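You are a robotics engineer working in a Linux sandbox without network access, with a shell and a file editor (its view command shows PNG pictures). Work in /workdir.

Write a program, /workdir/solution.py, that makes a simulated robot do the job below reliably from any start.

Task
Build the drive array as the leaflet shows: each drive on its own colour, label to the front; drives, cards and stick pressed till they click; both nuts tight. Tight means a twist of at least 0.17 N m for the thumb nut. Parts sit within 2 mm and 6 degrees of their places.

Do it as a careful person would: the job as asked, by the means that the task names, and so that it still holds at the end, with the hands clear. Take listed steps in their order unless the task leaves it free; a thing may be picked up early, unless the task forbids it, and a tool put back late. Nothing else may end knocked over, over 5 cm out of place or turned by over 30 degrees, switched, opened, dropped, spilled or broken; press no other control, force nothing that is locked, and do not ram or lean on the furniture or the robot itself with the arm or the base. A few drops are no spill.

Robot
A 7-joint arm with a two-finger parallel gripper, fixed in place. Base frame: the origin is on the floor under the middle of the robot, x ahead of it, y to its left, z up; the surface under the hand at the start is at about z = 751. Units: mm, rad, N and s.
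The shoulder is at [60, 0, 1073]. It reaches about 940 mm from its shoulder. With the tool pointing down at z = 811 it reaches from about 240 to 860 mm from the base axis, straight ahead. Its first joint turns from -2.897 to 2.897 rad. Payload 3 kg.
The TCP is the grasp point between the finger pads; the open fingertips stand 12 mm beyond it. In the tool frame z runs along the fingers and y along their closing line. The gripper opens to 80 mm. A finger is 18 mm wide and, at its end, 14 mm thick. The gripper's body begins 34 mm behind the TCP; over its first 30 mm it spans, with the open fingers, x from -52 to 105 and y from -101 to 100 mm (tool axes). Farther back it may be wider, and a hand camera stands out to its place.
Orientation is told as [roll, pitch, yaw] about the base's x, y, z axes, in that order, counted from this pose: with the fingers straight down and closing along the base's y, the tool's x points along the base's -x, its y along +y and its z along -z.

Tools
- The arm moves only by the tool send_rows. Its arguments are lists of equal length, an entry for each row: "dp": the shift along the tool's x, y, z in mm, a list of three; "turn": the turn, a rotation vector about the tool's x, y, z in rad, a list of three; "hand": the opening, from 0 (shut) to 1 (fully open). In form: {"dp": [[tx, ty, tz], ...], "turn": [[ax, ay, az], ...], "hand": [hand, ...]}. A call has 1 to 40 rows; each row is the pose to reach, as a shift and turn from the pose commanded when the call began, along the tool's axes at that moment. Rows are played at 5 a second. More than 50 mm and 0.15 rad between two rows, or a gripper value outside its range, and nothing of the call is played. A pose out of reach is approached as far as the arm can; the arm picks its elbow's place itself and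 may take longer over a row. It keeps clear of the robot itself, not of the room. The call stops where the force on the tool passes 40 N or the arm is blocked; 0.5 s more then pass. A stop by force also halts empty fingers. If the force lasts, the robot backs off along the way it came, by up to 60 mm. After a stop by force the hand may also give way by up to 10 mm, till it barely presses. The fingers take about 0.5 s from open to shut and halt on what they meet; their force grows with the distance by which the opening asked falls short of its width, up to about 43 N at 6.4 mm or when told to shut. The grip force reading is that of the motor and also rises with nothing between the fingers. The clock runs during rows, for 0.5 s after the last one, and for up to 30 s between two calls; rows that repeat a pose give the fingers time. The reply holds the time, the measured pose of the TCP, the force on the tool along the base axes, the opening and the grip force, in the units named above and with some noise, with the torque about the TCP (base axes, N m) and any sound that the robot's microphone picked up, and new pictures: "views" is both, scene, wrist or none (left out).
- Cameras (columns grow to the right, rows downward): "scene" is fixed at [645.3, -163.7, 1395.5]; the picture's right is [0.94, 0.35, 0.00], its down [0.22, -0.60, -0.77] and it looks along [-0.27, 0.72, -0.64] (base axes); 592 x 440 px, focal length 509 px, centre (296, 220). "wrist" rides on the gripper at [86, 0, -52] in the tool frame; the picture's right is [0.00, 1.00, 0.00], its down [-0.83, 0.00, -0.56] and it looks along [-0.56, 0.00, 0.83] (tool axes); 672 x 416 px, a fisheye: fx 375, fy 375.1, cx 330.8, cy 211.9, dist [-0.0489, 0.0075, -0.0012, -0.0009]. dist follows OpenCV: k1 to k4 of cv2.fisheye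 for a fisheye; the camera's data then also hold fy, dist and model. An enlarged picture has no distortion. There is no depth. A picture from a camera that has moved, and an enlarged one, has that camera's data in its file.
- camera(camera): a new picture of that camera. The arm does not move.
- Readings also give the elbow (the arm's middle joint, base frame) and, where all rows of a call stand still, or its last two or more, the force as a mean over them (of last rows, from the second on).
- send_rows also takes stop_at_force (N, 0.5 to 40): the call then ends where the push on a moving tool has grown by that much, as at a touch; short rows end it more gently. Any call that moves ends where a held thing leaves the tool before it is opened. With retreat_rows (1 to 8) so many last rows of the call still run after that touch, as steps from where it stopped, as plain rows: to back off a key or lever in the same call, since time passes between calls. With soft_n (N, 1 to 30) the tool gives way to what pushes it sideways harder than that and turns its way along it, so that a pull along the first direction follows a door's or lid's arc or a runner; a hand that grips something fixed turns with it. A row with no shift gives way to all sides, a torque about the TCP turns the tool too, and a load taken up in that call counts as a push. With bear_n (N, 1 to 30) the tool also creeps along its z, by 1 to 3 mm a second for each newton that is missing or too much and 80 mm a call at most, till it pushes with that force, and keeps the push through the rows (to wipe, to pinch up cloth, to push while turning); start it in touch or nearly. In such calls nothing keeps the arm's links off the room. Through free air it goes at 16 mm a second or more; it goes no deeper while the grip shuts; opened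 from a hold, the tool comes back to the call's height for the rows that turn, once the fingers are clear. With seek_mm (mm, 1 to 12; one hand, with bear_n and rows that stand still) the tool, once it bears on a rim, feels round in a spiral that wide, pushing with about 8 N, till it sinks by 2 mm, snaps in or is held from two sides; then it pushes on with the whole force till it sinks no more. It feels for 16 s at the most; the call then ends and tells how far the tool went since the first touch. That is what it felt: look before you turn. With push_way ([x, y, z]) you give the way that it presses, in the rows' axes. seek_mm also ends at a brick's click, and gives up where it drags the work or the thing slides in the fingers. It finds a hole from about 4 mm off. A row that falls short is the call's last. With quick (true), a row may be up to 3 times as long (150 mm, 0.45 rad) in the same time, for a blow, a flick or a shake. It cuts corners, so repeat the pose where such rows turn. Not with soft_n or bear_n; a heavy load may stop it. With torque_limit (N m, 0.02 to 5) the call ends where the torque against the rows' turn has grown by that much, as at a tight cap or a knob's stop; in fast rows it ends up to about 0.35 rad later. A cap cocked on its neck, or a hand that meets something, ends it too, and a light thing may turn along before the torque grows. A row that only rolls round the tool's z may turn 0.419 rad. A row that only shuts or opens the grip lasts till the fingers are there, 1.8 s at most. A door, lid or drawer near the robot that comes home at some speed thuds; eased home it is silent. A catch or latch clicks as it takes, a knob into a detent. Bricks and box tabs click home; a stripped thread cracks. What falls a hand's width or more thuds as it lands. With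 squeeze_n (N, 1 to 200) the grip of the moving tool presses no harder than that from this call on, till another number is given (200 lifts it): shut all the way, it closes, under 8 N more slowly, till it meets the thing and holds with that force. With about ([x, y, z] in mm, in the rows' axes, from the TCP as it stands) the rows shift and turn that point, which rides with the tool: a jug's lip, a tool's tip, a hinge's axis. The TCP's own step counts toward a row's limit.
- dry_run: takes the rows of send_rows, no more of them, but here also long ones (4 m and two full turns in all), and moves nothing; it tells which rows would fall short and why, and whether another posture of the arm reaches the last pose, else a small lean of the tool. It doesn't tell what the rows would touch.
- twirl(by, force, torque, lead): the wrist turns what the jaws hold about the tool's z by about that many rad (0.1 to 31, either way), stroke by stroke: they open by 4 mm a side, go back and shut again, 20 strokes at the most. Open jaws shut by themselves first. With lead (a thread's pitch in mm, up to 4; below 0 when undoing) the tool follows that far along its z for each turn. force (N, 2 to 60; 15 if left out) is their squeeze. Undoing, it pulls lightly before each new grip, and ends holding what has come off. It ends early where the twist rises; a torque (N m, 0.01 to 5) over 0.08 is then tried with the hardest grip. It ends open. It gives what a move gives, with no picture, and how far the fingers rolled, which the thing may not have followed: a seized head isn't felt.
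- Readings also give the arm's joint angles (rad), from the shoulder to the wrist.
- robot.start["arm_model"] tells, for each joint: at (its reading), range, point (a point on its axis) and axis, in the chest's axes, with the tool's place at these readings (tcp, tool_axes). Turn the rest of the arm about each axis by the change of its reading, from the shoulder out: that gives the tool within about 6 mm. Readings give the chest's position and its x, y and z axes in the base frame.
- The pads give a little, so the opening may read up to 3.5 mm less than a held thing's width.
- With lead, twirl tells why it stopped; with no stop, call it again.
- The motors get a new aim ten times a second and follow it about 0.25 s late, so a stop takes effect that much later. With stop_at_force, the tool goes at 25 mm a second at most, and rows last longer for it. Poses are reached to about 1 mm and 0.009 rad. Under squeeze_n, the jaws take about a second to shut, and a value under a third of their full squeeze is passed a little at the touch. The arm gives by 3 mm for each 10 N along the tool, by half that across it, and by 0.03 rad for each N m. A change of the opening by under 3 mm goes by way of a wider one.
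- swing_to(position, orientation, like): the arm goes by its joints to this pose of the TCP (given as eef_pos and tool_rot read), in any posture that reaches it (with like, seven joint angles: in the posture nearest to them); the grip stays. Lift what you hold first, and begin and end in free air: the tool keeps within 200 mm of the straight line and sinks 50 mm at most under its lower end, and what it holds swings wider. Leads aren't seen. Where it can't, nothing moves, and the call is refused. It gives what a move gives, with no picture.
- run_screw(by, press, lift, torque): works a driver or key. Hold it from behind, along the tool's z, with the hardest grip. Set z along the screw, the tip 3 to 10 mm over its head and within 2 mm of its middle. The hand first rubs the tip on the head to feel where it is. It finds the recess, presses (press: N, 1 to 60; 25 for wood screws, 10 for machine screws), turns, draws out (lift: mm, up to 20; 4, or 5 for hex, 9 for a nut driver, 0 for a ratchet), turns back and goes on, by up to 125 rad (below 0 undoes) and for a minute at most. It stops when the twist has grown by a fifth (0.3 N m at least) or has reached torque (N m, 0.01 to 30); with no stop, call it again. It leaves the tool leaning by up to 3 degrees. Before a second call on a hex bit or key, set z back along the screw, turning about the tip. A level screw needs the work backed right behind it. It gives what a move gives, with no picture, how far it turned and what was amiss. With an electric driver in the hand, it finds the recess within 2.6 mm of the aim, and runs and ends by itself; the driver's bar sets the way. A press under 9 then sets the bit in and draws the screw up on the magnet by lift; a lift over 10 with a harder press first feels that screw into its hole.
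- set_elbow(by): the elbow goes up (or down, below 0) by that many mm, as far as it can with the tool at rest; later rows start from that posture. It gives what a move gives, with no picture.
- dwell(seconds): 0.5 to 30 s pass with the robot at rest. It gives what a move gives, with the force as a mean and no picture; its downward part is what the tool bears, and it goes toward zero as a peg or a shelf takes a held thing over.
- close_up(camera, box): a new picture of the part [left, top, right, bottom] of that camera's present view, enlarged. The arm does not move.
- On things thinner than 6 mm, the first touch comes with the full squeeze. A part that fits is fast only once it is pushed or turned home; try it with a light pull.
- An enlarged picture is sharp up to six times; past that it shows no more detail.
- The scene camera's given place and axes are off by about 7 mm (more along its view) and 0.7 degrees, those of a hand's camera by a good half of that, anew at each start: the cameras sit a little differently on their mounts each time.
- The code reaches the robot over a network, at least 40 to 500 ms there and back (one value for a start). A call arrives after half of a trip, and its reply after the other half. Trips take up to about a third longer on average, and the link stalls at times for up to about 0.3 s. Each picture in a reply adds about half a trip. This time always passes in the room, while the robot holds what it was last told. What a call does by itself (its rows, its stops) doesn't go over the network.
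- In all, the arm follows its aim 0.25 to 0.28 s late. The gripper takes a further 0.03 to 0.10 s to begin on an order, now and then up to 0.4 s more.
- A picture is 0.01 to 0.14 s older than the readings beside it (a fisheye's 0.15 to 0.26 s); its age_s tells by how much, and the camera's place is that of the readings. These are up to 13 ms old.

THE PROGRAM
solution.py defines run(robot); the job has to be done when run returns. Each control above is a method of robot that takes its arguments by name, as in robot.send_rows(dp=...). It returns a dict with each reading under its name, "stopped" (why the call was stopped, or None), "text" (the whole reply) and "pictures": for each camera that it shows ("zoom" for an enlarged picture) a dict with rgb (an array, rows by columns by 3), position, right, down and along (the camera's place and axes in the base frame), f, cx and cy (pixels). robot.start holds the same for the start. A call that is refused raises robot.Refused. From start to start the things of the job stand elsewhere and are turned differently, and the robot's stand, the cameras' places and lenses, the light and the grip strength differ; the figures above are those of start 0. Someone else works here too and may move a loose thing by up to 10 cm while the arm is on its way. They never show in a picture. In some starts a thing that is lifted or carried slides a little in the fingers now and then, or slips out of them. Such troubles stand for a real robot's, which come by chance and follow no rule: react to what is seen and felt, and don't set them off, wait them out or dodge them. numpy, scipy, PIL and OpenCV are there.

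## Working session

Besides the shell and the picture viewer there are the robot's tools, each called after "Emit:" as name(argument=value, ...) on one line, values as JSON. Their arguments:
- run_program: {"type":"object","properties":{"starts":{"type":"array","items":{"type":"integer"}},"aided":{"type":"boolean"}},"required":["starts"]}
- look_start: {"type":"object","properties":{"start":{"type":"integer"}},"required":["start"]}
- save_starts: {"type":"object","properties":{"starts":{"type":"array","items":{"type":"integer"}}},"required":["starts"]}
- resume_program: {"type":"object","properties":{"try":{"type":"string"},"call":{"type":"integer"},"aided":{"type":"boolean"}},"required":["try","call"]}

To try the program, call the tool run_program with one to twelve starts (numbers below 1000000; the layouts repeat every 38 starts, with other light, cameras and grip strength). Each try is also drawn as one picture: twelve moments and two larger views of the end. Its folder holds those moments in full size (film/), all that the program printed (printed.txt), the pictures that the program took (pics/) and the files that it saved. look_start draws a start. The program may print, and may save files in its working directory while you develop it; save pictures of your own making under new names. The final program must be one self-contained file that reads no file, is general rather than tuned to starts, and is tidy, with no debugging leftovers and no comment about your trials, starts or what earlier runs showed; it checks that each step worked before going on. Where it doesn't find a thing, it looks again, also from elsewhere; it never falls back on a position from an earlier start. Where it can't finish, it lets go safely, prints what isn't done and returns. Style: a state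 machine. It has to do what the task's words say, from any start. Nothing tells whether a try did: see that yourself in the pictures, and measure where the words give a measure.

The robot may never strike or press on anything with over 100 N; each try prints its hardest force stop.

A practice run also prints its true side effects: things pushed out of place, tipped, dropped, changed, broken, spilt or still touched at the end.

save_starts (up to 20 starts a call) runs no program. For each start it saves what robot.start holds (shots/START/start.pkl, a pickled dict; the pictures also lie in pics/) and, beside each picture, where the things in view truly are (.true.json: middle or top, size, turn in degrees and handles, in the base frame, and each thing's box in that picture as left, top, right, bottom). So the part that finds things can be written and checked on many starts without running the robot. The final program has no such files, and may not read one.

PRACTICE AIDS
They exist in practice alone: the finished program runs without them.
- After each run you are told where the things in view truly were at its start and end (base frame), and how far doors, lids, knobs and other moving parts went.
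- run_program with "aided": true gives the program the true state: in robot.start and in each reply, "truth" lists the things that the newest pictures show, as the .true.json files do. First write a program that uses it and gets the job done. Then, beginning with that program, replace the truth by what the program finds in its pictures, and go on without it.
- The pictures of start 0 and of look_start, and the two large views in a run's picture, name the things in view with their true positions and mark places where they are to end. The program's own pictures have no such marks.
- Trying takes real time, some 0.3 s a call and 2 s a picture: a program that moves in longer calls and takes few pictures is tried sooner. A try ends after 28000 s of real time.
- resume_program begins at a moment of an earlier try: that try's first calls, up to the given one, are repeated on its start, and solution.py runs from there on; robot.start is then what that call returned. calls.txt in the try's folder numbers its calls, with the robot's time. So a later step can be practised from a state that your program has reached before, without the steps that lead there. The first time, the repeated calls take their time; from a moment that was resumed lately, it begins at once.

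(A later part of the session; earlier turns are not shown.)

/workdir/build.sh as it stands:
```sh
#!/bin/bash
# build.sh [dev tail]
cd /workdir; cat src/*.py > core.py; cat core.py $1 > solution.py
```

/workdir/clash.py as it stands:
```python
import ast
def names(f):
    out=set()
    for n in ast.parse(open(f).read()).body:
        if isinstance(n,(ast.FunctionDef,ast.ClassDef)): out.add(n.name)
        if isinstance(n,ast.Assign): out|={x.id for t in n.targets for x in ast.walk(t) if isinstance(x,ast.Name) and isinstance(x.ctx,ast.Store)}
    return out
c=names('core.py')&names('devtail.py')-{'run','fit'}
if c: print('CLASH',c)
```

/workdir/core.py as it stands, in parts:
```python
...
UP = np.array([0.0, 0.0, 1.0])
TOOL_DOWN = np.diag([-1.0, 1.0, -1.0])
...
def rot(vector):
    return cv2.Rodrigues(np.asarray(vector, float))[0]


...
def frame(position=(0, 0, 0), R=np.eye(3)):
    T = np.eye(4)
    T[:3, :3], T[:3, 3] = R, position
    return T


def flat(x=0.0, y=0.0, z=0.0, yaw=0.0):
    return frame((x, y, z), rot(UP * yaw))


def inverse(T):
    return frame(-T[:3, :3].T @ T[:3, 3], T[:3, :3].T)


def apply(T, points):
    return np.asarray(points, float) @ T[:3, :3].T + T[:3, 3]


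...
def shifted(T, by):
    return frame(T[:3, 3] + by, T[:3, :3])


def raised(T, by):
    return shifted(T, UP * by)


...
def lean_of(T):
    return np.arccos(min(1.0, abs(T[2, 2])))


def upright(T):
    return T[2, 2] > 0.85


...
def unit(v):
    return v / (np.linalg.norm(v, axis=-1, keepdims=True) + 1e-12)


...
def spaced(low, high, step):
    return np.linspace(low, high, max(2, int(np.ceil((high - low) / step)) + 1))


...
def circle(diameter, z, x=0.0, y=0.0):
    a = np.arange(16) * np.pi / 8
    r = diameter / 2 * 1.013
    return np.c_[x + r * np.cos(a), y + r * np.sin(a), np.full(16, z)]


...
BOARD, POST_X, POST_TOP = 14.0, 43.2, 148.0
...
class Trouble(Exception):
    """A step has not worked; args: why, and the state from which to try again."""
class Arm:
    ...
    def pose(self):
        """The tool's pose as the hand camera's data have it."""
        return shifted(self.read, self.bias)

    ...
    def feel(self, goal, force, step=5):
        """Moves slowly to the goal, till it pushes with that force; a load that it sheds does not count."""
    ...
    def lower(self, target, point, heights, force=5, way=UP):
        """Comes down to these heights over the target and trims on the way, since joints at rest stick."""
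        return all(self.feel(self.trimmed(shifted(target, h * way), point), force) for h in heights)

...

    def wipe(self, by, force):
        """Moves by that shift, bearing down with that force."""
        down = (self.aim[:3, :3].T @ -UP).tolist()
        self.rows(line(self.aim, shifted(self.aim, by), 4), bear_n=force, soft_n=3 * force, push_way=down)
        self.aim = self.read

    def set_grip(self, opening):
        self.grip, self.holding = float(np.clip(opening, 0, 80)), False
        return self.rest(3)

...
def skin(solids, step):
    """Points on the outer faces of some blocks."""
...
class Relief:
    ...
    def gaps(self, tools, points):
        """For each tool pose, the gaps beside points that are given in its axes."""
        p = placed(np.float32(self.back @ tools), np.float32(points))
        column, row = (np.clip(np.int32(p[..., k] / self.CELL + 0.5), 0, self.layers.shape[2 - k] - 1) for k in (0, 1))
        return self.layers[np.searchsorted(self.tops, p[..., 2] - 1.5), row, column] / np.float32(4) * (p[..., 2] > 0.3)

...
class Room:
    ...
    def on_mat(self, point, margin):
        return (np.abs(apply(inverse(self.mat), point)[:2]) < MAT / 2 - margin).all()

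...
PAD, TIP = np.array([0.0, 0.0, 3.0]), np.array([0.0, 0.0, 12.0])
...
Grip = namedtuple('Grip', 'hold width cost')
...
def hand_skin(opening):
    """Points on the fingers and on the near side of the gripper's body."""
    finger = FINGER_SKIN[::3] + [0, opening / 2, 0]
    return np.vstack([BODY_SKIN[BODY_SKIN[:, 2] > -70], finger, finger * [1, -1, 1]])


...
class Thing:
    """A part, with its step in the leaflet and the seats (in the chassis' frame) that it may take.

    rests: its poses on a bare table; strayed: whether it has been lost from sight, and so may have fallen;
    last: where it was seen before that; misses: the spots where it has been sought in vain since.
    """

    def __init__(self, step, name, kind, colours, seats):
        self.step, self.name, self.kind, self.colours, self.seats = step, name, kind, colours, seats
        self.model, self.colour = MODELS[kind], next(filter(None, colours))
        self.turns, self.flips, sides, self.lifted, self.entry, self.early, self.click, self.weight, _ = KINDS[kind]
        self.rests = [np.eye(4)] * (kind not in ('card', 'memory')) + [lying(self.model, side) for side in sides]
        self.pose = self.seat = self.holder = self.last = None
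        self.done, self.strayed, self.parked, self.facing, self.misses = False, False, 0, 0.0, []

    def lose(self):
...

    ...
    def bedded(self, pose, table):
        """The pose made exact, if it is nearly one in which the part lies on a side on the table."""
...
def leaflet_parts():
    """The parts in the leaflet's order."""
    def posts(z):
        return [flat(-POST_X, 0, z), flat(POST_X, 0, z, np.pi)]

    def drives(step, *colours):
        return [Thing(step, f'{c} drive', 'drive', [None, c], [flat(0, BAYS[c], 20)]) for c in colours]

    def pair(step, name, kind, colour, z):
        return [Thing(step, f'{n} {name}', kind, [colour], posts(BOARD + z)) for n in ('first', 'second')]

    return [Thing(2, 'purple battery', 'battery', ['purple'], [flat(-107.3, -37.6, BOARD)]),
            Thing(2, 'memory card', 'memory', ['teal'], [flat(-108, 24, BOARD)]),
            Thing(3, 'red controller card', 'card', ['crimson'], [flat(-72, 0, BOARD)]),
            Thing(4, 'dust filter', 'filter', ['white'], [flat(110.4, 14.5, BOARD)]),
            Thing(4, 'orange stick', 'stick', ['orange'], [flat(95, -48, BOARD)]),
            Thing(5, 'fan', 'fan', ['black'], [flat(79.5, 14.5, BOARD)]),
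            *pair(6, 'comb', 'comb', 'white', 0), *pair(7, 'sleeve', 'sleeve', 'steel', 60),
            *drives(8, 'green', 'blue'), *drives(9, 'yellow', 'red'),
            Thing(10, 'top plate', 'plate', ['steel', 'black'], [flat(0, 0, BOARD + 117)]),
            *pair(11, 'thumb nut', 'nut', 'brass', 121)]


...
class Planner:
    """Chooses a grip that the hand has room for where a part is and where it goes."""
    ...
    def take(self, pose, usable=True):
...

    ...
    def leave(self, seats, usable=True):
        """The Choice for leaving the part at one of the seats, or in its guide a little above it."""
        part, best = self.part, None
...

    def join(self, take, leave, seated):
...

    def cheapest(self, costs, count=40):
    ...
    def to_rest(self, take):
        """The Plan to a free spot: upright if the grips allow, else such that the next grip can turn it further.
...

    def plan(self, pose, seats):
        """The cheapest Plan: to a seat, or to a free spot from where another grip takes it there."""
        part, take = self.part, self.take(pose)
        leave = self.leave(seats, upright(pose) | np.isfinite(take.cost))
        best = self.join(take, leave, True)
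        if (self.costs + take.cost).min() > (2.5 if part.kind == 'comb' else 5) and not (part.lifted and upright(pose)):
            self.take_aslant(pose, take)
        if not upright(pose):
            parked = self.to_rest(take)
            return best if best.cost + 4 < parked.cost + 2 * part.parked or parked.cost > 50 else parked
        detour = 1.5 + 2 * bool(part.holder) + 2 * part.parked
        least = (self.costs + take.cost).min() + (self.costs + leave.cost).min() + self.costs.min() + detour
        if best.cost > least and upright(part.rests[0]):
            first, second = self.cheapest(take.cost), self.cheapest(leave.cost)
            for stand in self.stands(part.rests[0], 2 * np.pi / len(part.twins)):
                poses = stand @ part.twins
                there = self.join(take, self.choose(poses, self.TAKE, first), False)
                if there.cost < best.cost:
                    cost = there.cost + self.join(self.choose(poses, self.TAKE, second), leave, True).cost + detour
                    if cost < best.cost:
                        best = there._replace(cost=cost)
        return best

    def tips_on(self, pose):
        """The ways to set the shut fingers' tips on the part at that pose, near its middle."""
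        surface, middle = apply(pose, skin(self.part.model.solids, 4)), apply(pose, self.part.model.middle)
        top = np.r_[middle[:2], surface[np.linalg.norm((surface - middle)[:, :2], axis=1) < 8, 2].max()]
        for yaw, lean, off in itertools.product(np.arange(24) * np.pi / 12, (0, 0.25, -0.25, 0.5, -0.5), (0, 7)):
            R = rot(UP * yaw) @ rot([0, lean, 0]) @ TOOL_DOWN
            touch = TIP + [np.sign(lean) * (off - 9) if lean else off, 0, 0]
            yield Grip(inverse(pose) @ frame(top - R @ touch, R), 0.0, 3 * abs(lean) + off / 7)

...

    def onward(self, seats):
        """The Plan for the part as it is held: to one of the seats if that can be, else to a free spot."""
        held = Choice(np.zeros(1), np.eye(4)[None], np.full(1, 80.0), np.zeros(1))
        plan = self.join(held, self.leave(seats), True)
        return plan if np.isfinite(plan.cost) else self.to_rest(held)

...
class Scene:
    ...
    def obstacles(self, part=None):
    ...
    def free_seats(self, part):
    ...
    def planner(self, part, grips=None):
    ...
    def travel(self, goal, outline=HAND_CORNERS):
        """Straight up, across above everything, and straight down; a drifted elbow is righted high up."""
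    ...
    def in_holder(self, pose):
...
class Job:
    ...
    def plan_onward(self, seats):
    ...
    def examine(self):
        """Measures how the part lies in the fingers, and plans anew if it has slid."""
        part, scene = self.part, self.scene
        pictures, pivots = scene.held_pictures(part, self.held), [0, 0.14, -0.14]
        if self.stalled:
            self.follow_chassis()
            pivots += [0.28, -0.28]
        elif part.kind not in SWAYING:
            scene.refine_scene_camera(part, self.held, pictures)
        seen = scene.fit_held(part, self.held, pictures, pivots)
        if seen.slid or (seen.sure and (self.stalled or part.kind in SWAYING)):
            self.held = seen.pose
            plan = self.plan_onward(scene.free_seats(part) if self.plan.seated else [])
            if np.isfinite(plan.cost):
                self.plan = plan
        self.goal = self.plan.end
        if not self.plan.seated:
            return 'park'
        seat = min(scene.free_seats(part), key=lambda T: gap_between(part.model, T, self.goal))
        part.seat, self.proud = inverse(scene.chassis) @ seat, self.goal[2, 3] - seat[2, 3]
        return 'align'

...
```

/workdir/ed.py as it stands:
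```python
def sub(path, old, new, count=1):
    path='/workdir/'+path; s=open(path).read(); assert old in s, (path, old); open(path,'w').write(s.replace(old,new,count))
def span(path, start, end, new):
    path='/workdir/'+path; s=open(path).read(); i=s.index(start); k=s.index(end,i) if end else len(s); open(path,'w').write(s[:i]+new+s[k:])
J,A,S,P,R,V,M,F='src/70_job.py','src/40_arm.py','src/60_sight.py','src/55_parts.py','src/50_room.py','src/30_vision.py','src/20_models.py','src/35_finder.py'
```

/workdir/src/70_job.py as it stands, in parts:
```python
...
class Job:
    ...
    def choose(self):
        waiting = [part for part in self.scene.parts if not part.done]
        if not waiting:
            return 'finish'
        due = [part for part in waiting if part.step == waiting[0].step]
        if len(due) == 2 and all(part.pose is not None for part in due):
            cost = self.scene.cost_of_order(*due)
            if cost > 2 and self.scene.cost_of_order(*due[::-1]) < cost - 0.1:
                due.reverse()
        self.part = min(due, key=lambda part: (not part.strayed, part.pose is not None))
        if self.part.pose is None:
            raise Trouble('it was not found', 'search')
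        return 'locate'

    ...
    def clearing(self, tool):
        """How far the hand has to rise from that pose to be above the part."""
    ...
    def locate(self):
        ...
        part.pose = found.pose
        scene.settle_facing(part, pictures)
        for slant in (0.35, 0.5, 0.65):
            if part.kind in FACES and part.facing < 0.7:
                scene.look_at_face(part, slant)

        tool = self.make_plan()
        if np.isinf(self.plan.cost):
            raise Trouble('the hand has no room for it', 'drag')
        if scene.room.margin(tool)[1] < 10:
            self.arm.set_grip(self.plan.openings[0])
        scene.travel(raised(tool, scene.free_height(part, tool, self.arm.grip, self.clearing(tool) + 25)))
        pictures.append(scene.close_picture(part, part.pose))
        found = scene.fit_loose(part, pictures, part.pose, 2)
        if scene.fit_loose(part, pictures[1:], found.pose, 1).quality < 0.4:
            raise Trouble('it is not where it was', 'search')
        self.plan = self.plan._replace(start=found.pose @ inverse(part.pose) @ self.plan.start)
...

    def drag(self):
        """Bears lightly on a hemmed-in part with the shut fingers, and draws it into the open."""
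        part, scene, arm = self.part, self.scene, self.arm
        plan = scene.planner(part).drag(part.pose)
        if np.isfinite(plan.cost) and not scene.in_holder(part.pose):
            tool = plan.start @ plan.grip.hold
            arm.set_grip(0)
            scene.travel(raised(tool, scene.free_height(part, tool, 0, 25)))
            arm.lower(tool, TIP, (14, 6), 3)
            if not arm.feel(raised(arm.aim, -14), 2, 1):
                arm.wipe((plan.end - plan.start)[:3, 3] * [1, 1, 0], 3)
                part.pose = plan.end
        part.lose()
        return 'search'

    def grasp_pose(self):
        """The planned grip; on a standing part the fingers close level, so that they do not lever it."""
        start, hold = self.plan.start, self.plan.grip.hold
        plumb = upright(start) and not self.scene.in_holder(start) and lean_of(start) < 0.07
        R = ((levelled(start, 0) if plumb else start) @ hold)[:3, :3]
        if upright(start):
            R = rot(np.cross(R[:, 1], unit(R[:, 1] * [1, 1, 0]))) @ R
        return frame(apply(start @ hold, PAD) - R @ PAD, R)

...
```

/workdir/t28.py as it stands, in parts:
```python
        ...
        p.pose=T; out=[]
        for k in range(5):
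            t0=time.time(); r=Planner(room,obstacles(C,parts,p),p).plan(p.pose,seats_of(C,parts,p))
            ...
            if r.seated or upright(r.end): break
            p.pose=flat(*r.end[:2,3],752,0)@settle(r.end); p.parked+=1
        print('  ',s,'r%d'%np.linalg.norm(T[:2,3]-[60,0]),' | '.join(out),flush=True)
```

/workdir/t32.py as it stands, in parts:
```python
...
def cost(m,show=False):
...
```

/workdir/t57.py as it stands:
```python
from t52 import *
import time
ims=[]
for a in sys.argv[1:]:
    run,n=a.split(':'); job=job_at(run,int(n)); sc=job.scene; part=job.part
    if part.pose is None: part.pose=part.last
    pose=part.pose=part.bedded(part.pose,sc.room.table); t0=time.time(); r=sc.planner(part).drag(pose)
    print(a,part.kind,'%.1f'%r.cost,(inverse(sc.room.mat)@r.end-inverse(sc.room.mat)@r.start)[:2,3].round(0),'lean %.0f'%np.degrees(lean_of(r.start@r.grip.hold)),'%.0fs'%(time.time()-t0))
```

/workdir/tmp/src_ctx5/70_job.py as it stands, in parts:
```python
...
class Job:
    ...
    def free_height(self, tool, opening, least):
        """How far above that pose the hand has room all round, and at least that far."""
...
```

```bash
cd /workdir && python3 - <<'E'
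from ed import *
span(P,'    def tips_on(self, pose):','    def onward(self, seats):','''    def tips_behind(self, pose, way):
        """The ways to hold the shut fingers low behind the part at that pose, to push it that way."""
        middle = apply(pose, self.part.model.middle)
        surface = apply(pose, skin(self.part.model.solids, 4)) - middle
        near = surface[np.abs(surface @ np.cross(UP, way)) < 15]
        low, top = surface[:, 2].min() + 1.5, near[:, 2].max()
        for eighth, lean, z in itertools.product(range(8), (0, 0.3, -0.3), spaced(low, min(top - 4, low + 14), 7)):
            R = rot(UP * (np.arctan2(way[1], way[0]) + eighth * np.pi / 4)) @ rot([0, lean, 0]) @ TOOL_DOWN
            hand = hand_skin(0) @ R.T
            rise = z - hand[:, 2].min()
            ahead = (hand[hand[:, 2] + rise < top + 2] @ way).max()
            if low <= z and ahead < 30:
                tool = frame(middle + UP * rise + way * ((near @ way).min() - 3 - ahead), R)
                yield Grip(inverse(pose) @ tool, 0.0, eighth % 2 + 2 * abs(lean) + (z - low) / 10)

    def shove(self, pose):
        """The Plan to push a hemmed-in part, with the shut fingers, to where a grip has room to spare; or None."""
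        part, room, surface = self.part, self.room, skin(self.part.model.solids, 4)
        sunk, plans = room.table - apply(pose, surface)[:, 2].min(), []

        def blocked(T):
            return (self.relief.gaps(raised(T, 3), surface) < 0.5).mean()

        for way in unit(circle(1, 0)):
            pushes = list(self.tips_behind(pose, way))
            if not pushes:
                continue
            tips, takes = Planner(room, self.obstacles, part, pushes), [np.inf]
            first = tips.choose([pose], {0: 0})
            rolls = 0 if part.turns or lean_of(pose) < 0.5 else np.linalg.norm(np.cross(way, pose[:3, 2]))
            for length in range(15, 151, 15):
                end, toll = shifted(pose, length * way), length / 40 + 3 * rolls
                first = first._replace(cost=np.maximum(first.cost, tips.choose([end], {0: 0}).cost))
                if blocked(end) > blocked(pose) + 0.03 or toll + first.cost.min() >= min([p.cost for p in plans] + [99]):
                    break
                down = part.bedded(raised(end, sunk), room.table)
                free = room.on_mat(apply(down, part.model.middle), 20) and not blocked(down)
                takes.append((self.costs + self.take(down).cost).min() if free else np.inf)
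                plans.append(tips.join(first, first._replace(cost=toll + max(takes[-2:])), False)._replace(end=down))
        return min((p for p in plans if np.isfinite(p.cost)), key=lambda p: p.cost, default=None)

''')
span(J,'    def drag(self):','    def grasp_pose(self):','''    def shove(self):
        """Pushes a hemmed-in part into the open; where that cannot be, the step's other part goes first."""
        part, scene, arm = self.part, self.scene, self.arm
        plan = None if scene.in_holder(part.pose) else scene.planner(part).shove(part.pose)
        if plan:
            tool, way = plan.start @ plan.grip.hold, (plan.end - plan.start)[:3, 3] * [1, 1, 0]
            arm.set_grip(0)
            scene.travel(raised(tool, scene.free_height(part, tool, 0, self.clearing(tool) + 20)))
            if arm.lower(tool, TIP, (self.clearing(tool) + 8, 8, 3, 0.5), 3):
                arm.feel(shifted(arm.aim, way + 3 * unit(way)), 6, 4)
                part.pose = plan.end
                arm.feel(shifted(arm.aim, -2 * unit(way)), 6)
        else:
            part.hemmed += 1
        part.lose()
        return 'search'

''')
sub(J,"raise Trouble('the hand has no room for it', 'drag')","raise Trouble('the hand has no room for it', 'shove')")
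sub(J,"key=lambda part: (not part.strayed, part.pose is not None))","key=lambda part: (part.hemmed, not part.strayed, part.pose is not None))")
span(A,'    def wipe(self, by, force):','    def set_grip(self','')
sub(P,"        self.done, self.strayed, self.parked, self.facing, self.misses = False, False, 0, 0.0, []","        self.done, self.strayed, self.facing, self.misses = False, False, 0.0, []\n        self.parked = self.hemmed = 0")
sub(P,"    last: where it was seen before that; misses: the spots where it has been sought in vain since.\n","    last: where it was seen before that; misses: the spots where it has been sought in vain since;\n    parked, hemmed: how often it has been set down for another grip, and how often the hand had no room for it.\n")
sub(P,"""[Thing(2, 'purple battery', 'battery', ['purple'], [flat(-107.3, -37.6, BOARD)]),
            Thing(2, 'memory card', 'memory', ['teal'], [flat(-108, 24, BOARD)]),""","""[Thing(2, 'memory card', 'memory', ['teal'], [flat(-108, 24, BOARD)]),
            Thing(2, 'purple battery', 'battery', ['purple'], [flat(-107.3, -37.6, BOARD)]),""")
E
./build.sh; sed -i "s/r=sc.planner(part).drag(pose)/r=sc.planner(part).shove(pose)\n    if r is None: print(a,'none %.0fs'%(time.time()-t0)); continue/" t57.py; python3 t57.py 040_start75:461 040_start75:958 040_start76:1399 040_start85:132 040_start85:401; grep -n "cost_of_order" -B3 -A3 src/70_job.py | head -20
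```

```text
040_start75:461 none 17s
040_start75:958 sleeve 5.3 [-30.  -0.] lean 0 21s
040_start76:1399 none 9s
040_start85:132 none 26s
040_start85:401 none 16s
73-            return 'finish'
74-        due = [part for part in waiting if part.step == waiting[0].step]
75-        if len(due) == 2 and all(part.pose is not None for part in due):
76:            cost = self.scene.cost_of_order(*due)
77:            if cost > 2 and self.scene.cost_of_order(*due[::-1]) < cost - 0.1:
78-                due.reverse()
79-        self.part = min(due, key=lambda part: (part.hemmed, not part.strayed, part.pose is not None))
80-        if self.part.pose is None:
```

```bash
cd /workdir && python3 - <<'E'
from ed import *
sub(P,'''    def plan(self, pose, seats):''','''    def to_ledge(self, take, leave):
        """The Plan to lean the memory card, which cannot stand, on the chassis' edge for another grip."""
        part, plans = self.part, []
        usable = self.cheapest(take.cost, 400)
        for quarter, along in itertools.product(range(4), np.linspace(-1, 1, 5)):
            edge, span = (125, 32) if quarter % 2 == 0 else (66, 90)
            pose = self.obstacles[0][1] @ flat(yaw=quarter * np.pi / 2) @ frame((edge + 15.6, along * span, 0.5), rot([0, -0.72, 0]))
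            plan = self.join(take, self.choose(pose @ part.twins, self.LEAVE, usable), False)
            if np.isfinite(plan.cost) and self.relief.gaps(pose, part.model.corners[:8] * [1, 1.2, 0] + UP).min() > 3:
                plan = plan._replace(cost=plan.cost + self.join(self.take(pose, np.isfinite(leave.cost)), leave, True).cost)
                plans.append(plan)
        return plans

    def plan(self, pose, seats):''')
sub(P,"leave = self.leave(seats, upright(pose) | np.isfinite(take.cost))","leave = self.leave(seats, (upright(pose) or part.kind == 'memory') | np.isfinite(take.cost))")
sub(P,'''        if not upright(pose):
            parked''','''        if not upright(pose) and part.kind == 'memory':
            plans = [best._replace(cost=best.cost - 2 * part.parked), *self.to_ledge(take, leave)]
            best = min(plans, key=lambda plan: plan.cost)
            return best if np.isfinite(best.cost) else self.to_rest(take)
        if not upright(pose):
            parked''')
sub(J,'''            plan = self.plan_onward(scene.free_seats(part) if self.plan.seated else [])
            if np.isfinite(plan.cost):
                self.plan = plan''','''            if self.plan.seated or seen.slid:
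                plan = self.plan_onward(scene.free_seats(part) if self.plan.seated else [])
                self.plan = plan if np.isfinite(plan.cost) else self.plan''')
E
./build.sh; sed -i "s/p.pose=flat(\*r.end\[:2,3\],752,0)@settle(r.end); p.parked+=1/p.pose=r.end if kind=='memory' and r.end[2,2]>.5 else flat(*r.end[:2,3],752,0)@settle(r.end); p.parked+=1/; s/for k in range(5):/for k in range(3):/" t28.py; (timeout 500 python3 t28.py 1 memory 8 > tmp/a.txt 2>&1 &  timeout 500 python3 t28.py 2 memory 8 > tmp/b.txt 2>&1; wait); cat tmp/a.txt tmp/b.txt
```

```text
memory 9644 16.7s
   17 r575 x>x 10.1(g2.2) w68 7/7 11s | x>x 9.5(g1.6) w68 0/0 8s | x>x 9.5(g1.6) w68 0/0 8s
   19 r560 x>x 9.8(g1.6) w68 0/0 9s | x>x 9.9(g2.2) w30 -7/-7 14s | x>x 9.9(g2.2) w30 -7/-7 14s
   21 r438 x>U 9.8(g1.6) w68 0/48 3s | U>SEAT 4.0(g4.0) w68 -11/30 7s
   13 r341 x>U 8.1(g3.8) w68 22/-26 3s | U>SEAT 1.9(g3.4) w68 11/52 8s
   1 r616 x>x 9.6(g1.6) w68 0/0 13s | x>U 8.5(g3.8) w68 22/-26 5s | U>SEAT 0.4(g4.0) w68 -11/29 6s
   14 r475 x>x 10.4(g1.6) w30 0/0 12s | x>x 10.2(g2.2) w68 7/7 20s | x>x 10.2(g2.2) w68 7/7 20s
   3 r703 x>x 9.5(g1.6) w30 0/0 10s | x>U 8.5(g4.0) w68 30/-18 4s | U>SEAT 0.5(g3.6) w68 -11/30 5s
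   9 r410 x>U 11.6(g4.0) w68 29/-18 5s | U>SEAT 2.3(g4.0) w68 11/-29 5s
memory 9644 16.6s
   31 r550 x>x 9.7(g1.6) w68 0/0 11s | x>U 7.4(g3.6) w68 -14/33 4s | U>SEAT -0.2(g3.4) w68 3/45 6s
   9 r637 x>U 7.9(g2.2) w68 -7/41 4s | U>SEAT 2.8(g4.0) w68 11/-29 5s
   16 r584 x>x 9.3(g1.6) w68 0/0 12s | x>x 9.3(g1.6) w30 0/0 16s | x>x 9.1(g1.6) w30 0/0 16s
   18 r560 x>x 9.8(g1.6) w30 0/0 11s | x>x 10.4(g1.8) w30 0/0 14s | x>x 10.4(g1.8) w30 0/0 12s
   36 r526 x>x 10.4(g1.6) w30 0/0 10s | x>x 9.9(g2.2) w30 -7/-7 16s | x>x 9.9(g2.2) w30 -7/-7 16s
   29 r540 x>x 10.0(g1.6) w30 0/0 13s | x>U 9.1(g4.3) w68 45/-3 4s | U>SEAT 0.8(g3.6) w68 -11/29 4s
   4 r619 x>x 9.8(g1.6) w68 0/0 8s | x>x 10.1(g2.2) w68 7/7 8s | x>x 10.1(g2.2) w68 7/7 6s
   17 r589 x>x 10.8(g3.0) w68 15/15 3s | x>x 9.5(g1.6) w68 0/0 4s | x>x 9.5(g1.6) w68 0/0 5s
```

```bash
cd /workdir && wc -l src/*.py && cat build.sh dev.sh && cat devtail.py
```

```text
    95 src/10_head.py
   244 src/20_models.py
   243 src/30_vision.py
   227 src/35_finder.py
   221 src/40_arm.py
   149 src/50_room.py
   462 src/55_parts.py
   471 src/60_sight.py
   512 src/70_job.py
  2624 total
#!/bin/bash
# build.sh [dev tail]
cd /workdir; cat src/*.py > core.py; cat core.py $1 > solution.py
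#!/bin/bash
# dev.sh [run_folder call] ["only list"]
cd /workdir; ./build.sh devtail.py
if [ -n "$1" ] && [ "$1" != "-" ]; then echo "RESUME=('/workdir/runs/$1',$2)" >> solution.py; fi
if [ -n "$3" ]; then echo "ONLY=$3" >> solution.py; fi
python3 -c "import ast;ast.parse(open('solution.py').read())"
python3 clash.py

# ---- development wrapper
import pickle, time, os, traceback
np.set_printoptions(precision=2, suppress=True, linewidth=220)
import sys,types
_M=types.ModuleType('core'); sys.modules['core']=_M
for _c in (Solid,Model,Plan,Grip): _c.__module__='core'; setattr(_M,_c.__name__,_c)
LOG=open('log.txt','w'); T0=time.time()
def log(*a): print(*a,file=LOG,flush=True)
def brief(T): return '%s r%s'%(T[:3,3].round(1),np.degrees(rotvec(T[:3,:3])).round(1))
class Spy:
    def __init__(s,robot,n=0): s.r=robot; s.n=n; s.start=robot.start; s.Refused=robot.Refused; s.job=None; s.pics=0; s.inhand=None
    def __getattr__(s,name):
        def call(**kw):
            try: r=getattr(s.r,name)(**kw)
            except s.Refused as e: log('    REFUSED',name,str(e)[:200]); s.n+=1; raise
            s.n+=1
            if 'truth' in r and s.job: watch(s,r)
            if 'eef_pos' not in r: s.pics+=1; return r
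            extra=[l for l in r['text'].split('\n') if l.split(':')[0] not in ('t','eef_pos','tool_rot','contact_force','wrist_torque','opening','grip_force','joint angles','elbow','chest position','chest axes','mean force','mean torque') and not l.startswith('joints allow')]
            extra=['STOP' if l.startswith('stopped in row') and 'as much as was asked' in l else l for l in extra]
            opts={k:(np.round(v,2).tolist()) for k,v in kw.items() if k not in('dp','turn','hand','like','orientation','position')}
            j=s.job; rel=''
            T=j and shifted(frame(r['eef_pos'],Rotation.from_euler('xyz',r['tool_rot']).as_matrix()@TOOL_DOWN),j.arm.bias)
            if j and j.held is not None and j.state in('insert','park'): rel='rel '+brief(inverse(j.goal)@T@j.held)
            elif j and j.state in('press','tighten'): rel='tcp '+str(apply(inverse(j.goal),T[:3,3]).round(1))+(' left %.1f'%(T[2,3]-j.target[2,3]) if j.state=='press' else ' q%s'%np.round(r['joint angles'],1) if name=='twirl' else '')
            extra=[l for l in extra if not l.startswith('stops so far')]
            if extra or rel or (j and j.state=='pick' and kw.get('dp') and not np.any(kw['dp'])):
                log('    #%d %s'%(s.n,name[:5]),len(kw.get('dp',())),opts or '','t%.0f'%r['t'],'F',r.get('mean force',r['contact_force']),'Q',r.get('mean torque',r['wrist_torque']),'o',r['opening'],rel,' | '.join(extra)[:400])
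            return r
        return call
SEEN=[]; KEY={'card':'controller'}
def watch(s,r):
    j=s.job; things=r['truth']; things=things.get('things',things) if isinstance(things,dict) else things
    tool=frame(r['eef_pos'],Rotation.from_euler('xyz',r['tool_rot']).as_matrix()@TOOL_DOWN) if 'eef_pos' in r else j.arm.read
    for t in things:
        c=np.array(t['centre']); rel=apply(inverse(tool),c)
        if j.held is not None and KEY.get(j.part.kind,j.part.kind) in t['name'] and (j.part.kind!='drive' or j.part.colours[1] in t['name']) and np.linalg.norm(rel-apply(j.held,j.part.model.middle))<35:
            d=apply(inverse(tool@j.held),c)-j.part.model.middle; v=np.r_[d,t.get('tilt',0),np.degrees(wrapped(np.radians(t['yaw'])-yaw_of(tool@j.held),np.pi))]
            if getattr(s,'inhand',None) is None or s.inhand[0] is not j.held or np.abs(v-s.inhand[1]).max()>1.9: log('    HELD #%d'%s.n,j.state,t['name'],v.round(1)); s.inhand=(j.held,v)
            SEEN.append((t['name'],c,t['yaw'],t.get('tilt',0))); del SEEN[:-400]
        elif not any(n==t['name'] and np.linalg.norm(c-p)<2.5 and abs(wrapped(y-t['yaw'],360))<4 and abs(k-t.get('tilt',0))<4 for n,p,y,k in SEEN+FIRST):
            if any(n==t['name'] for n,*_ in FIRST) and s.n>32: log('    TRUTH #%d'%s.n,j.state,t['name'],c,t['yaw'],t.get('tilt'))
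            FIRST.append((t['name'],c,t['yaw'],t.get('tilt',0)))
FIRST=[]
def packed(p): return dict({a:b for a,b in vars(p).items() if a not in('tone','rgb','past_robot')},jpg=cv2.imencode('.jpg',p.rgb,[1,95])[1])
def unpacked(v):
    p=Picture.__new__(Picture); vars(p).update(v); p.rgb=cv2.imdecode(v['jpg'],1); return p
FITS=[]
def keep(tag,model,pictures,pose,f,more=''):
    name=next((n for n,m in MODELS.items() if m is model),'?')
    log('    fit',len(FITS),tag,name,'q%.2f'%f.quality,[len(e.points) for e in f.edges],'d',brief(inverse(pose)@f.pose),more,'s%.2f'%f.spread[:2].max())
    FITS.append(0); pickle.dump((name,[packed(p) for p in pictures],pose,f.pose),open('fit%03d.pkl'%(len(FITS)-1),'wb'))
_fit=fit; LAST=[]
def fit(pictures,model,pose,*a,**k):
    f=_fit(pictures,model,pose,*a,**k); LAST[:]=[pictures]; FL.append(f); del FL[:-60]
    return f
JOB=[]
_loose,_held,_seated=Scene.fit_loose,Scene.fit_held,Scene.fit_seated
def loose(s,part,pictures,pose,reach):
    f=_loose(s,part,pictures,pose,reach)
    if len(pictures)<=2 or (len(pictures)==3 and reach==2): keep('loose',part.model,pictures,pose,f)
    return f
FL=[]
_refine=Scene.refine_scene_camera
def refine(s,part,held,pictures):
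    if not s.sights: return
    n=len(s.marks); _refine(s,part,held,pictures)
    if len(s.marks)>n: log('    refined by',s.marks[-1].pose[:3,3].round(1),s.eyes.mounts['scene'].round(1))
Scene.refine_scene_camera=refine
_refit=Scene.refit_chassis
def refit_(s,pictures,*a):
    FL.clear(); before=s.chassis; ok=_refit(s,pictures,*a)
    keep('',MODELS['chassis'],pictures[:2],before,FL[-1]._replace(pose=s.chassis),' '.join('%d'%(100*f.quality) for f in FL)+' NOT'*(not ok)); return ok
Scene.refit_chassis=refit_
def held_(s,part,held,pictures,pivots):
    FL.clear(); r=_held(s,part,held,pictures,pivots); tool=LAST[0][0].carrier; b=max(FL,key=lambda f:f.quality)
    keep('held',part.model,LAST[0],tool@held,b,'nom q%.2f %s'%(FL[0].quality,(inverse(tool@held)@FL[0].pose)[:3,3].round(1))+' SURE'*bool(r.sure)+' SLID'*bool(r.slid)); return r
def seated(s,part,seat,heights):
    fits=_seated(s,part,seat,heights); b=max(fits,key=lambda f:f.quality)
    keep('seated',part.model,LAST[0],seat,b,' '.join('%d'%(100*f.quality) for f in fits[:8])); return fits
Scene.fit_loose,Scene.fit_held,Scene.fit_seated=loose,held_,seated
def snapshot(job,spy):
    sc=job.scene; d=dict(n=spy.n,arm={k:v for k,v in vars(job.arm).items() if k not in('robot','chain')},
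        job={k:v for k,v in vars(job).items() if k not in('robot','arm','scene','part')},mat=sc.room.mat,leaflet=sc.room.leaflet,part=sc.parts.index(job.part) if job.part else None,
        scene={k:v for k,v in vars(sc).items() if k not in('arm','eyes','parts','room','pictures','sights','marks')},eyes=dict(mounts=sc.eyes.mounts,casts=sc.eyes.casts),
        parts=[{k:v for k,v in vars(p).items() if k not in('model',)} for p in sc.parts])
    if not os.path.exists('snap0.pkl'): pickle.dump(dict(start=spy.start,pics=[packed(p) for p in sc.pictures]),open('snap0.pkl','wb'))
    pickle.dump(d,open('snap%d.pkl'%spy.n,'wb'))
def restore(robot,folder,n):
    z=pickle.load(open(folder+'/snap0.pkl','rb')); d=pickle.load(open(folder+'/snap%d.pkl'%n,'rb'))
    spy=Spy(robot,n); spy.start=z['start']; job=Job(spy); vars(job.arm).update(d['arm']); vars(job).update(d['job']); sc=job.scene; vars(sc).update(d['scene']); vars(sc.eyes).update(d['eyes'])
    sc.room=Room(job.arm.chain,d['mat']); sc.room.leaflet=d['leaflet']; sc.pictures=[unpacked(v) for v in z['pics']]; order=[]
    for v in d['parts']:
        p=next(p for p in sc.parts if p.name==v['name']); vars(p).update({k:x for k,x in v.items() if k not in('entry','click','seats','weight','early','rests')}); order.append(p)
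    if d['part'] is not None: job.part=order[d['part']]
    return spy,job
def drop(job,rng):
    arm,sc=job.arm,job.scene; o=job.outline(); top=sc.room.aloft(arm.aim,o); mode='rise' if rng.random()<0.65 else 'swing'; tilt=h=0
    try:
        if mode=='rise':
            h=rng.uniform(0.1,1)*(top-arm.aim)[2,3]; arm.feel(raised(arm.aim,h),8,15)
            if h>50 and rng.random()<0.7:
                tilt=rng.uniform(0,0.35); a=rng.uniform(0,6.3); T=frame(arm.aim[:3,3],rot(tilt*np.array([np.cos(a),np.sin(a),0]))@arm.aim[:3,:3])
                if sc.room.margin(T,o)[1]>10 and h>(top-arm.aim)[2,3]*0.7: arm.feel(T,5,15)
            arm.grip=min(80,arm.opening+6); arm.rest(6)
        else:
            goal=sc.room.aloft(job.plan.end@inverse(job.held),o); s=rng.uniform(0.1,0.9); path=arm.chain.sweep(arm.chain.solve(top).joints,arm.chain.solve(goal).joints)
            T=sc.room.aloft(path[int(s*len(path))],o); sc.travel(T,o); way=unit((goal-top)[:3,3]*[1,1,0]); arm.grip=min(80,arm.opening+6); h=s
            arm.rows([shifted(T,way*12*k) for k in (1,2,3,3,3,3)])
    except Trouble as t: log('   (%s)'%t.args[0])
    arm.holding=False; job.setbacks+=1; job.state=job.trace(); log('DROPPED',job.part.name,mode,'%.1f tilt%.2f'%(h,tilt),job.state)
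_study=Scene.study; _side=Scene.side_look; SIDE=[]
def side(s,*a,**k):
    p=_side(s,*a,**k); SIDE.append(p); del SIDE[:-3]; return p
def study(s,part):
    p0=part.pose; FL.clear()
    try: _study(s,part)
    finally:
        if FL: keep('study',part.model,list(SIDE),p0,max(FL[-16:],key=lambda f:f.quality),'-> '+('NONE' if part.pose is None else 'mid %s z%s'%(apply(part.pose,part.model.middle).round(1),part.pose[2,:3].round(2))))
Scene.study,Scene.side_look=study,side
DROPS={}; RESUME=None; ONLY=None; HOOK=None; Job.PATIENCE=7
_print=print
def print(*a,**k):
    if not k: _print('TROUBLE',*a,file=LOG,flush=True)
    _print(*a,**k)
def run(robot):
    if RESUME: spy,job=restore(robot,*RESUME)
    else: spy=Spy(robot); job=Job(spy)
    spy.job=job; last=None; JOB[:]=[job]; skipped=0
    global ONLY
    rng=np.random.default_rng(int(abs(spy.start['pictures']['scene']['position'][0])*1000)); dropping={p.name for p in job.scene.parts if rng.random()<DROPS.get(p.kind,0)}
    if HOOK and HOOK(job): return
    while job.state!='end':
        st=job.state
        if job.scene.room and st in('choose','locate','insert','tighten','examine','pick','check','press','search','lost','finish'): snapshot(job,spy)
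        if st=='choose':
            if last in('survey','search'):
                if last=='search': pickle.dump([packed(p) for p in job.scene.pictures],open('wide%d.pkl'%spy.n,'wb'))
                if last=='survey': log('mount',job.scene.eyes.mounts,'chassis',brief(job.scene.chassis),'mat',brief(job.scene.room.mat))
                for p in job.scene.parts:
                    if not p.done: log('   at',p.name,None if p.pose is None else brief(p.pose),round(p.facing,2) or '')
            if ONLY: job.scene.parts.sort(key=lambda p:not any(k in p.name for k in ONLY))
            if ONLY and all(p.done for p in job.scene.parts if any(k in p.name for k in ONLY)): break
        log('#%d pic%d %s %s (%.0fs)'%(spy.n,spy.pics,st,job.part.name if job.part and st=='locate' else '',time.time()-T0))
        try: job.step()
        except Exception: log(traceback.format_exc()); _print('CRASH',traceback.format_exc()[-400:]); break
        if st=='lift' and job.state=='carry' and job.part.name in dropping and not RESUME: dropping.remove(job.part.name); drop(job,rng)
        if st=='locate' and job.state=='pick':
            p=job.plan; h=p.grip.hold
            log('    plan %.1f w%.0f lean%.0f pad'%(p.cost,p.grip.width,np.degrees(lean_of(h))),apply(h,PAD).round(1),np.round(p.openings,1),p.seated,'z%.0f'%(p.end[2,3]-752),'' if upright(p.start) else 'FALLEN %s>%s'%(p.start[2,:3].round(1),p.end[2,:3].round(1)),'turn%.0f'%np.degrees(p.turn) if p.turn else '',round(job.part.facing,2) or '')
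        if st=='give_up' and job.part and skipped<3:
            skipped+=1; job.part.done=True; job.part.seat=job.part.seats[0] if job.part.seat is None else job.part.seat; job.held=None; job.arm.holding=False; job.state='choose'; job.setbacks=0
        last=st
    _print('done',sum(p.done for p in job.scene.parts)-skipped,'real %.0fs'%(time.time()-T0))
```

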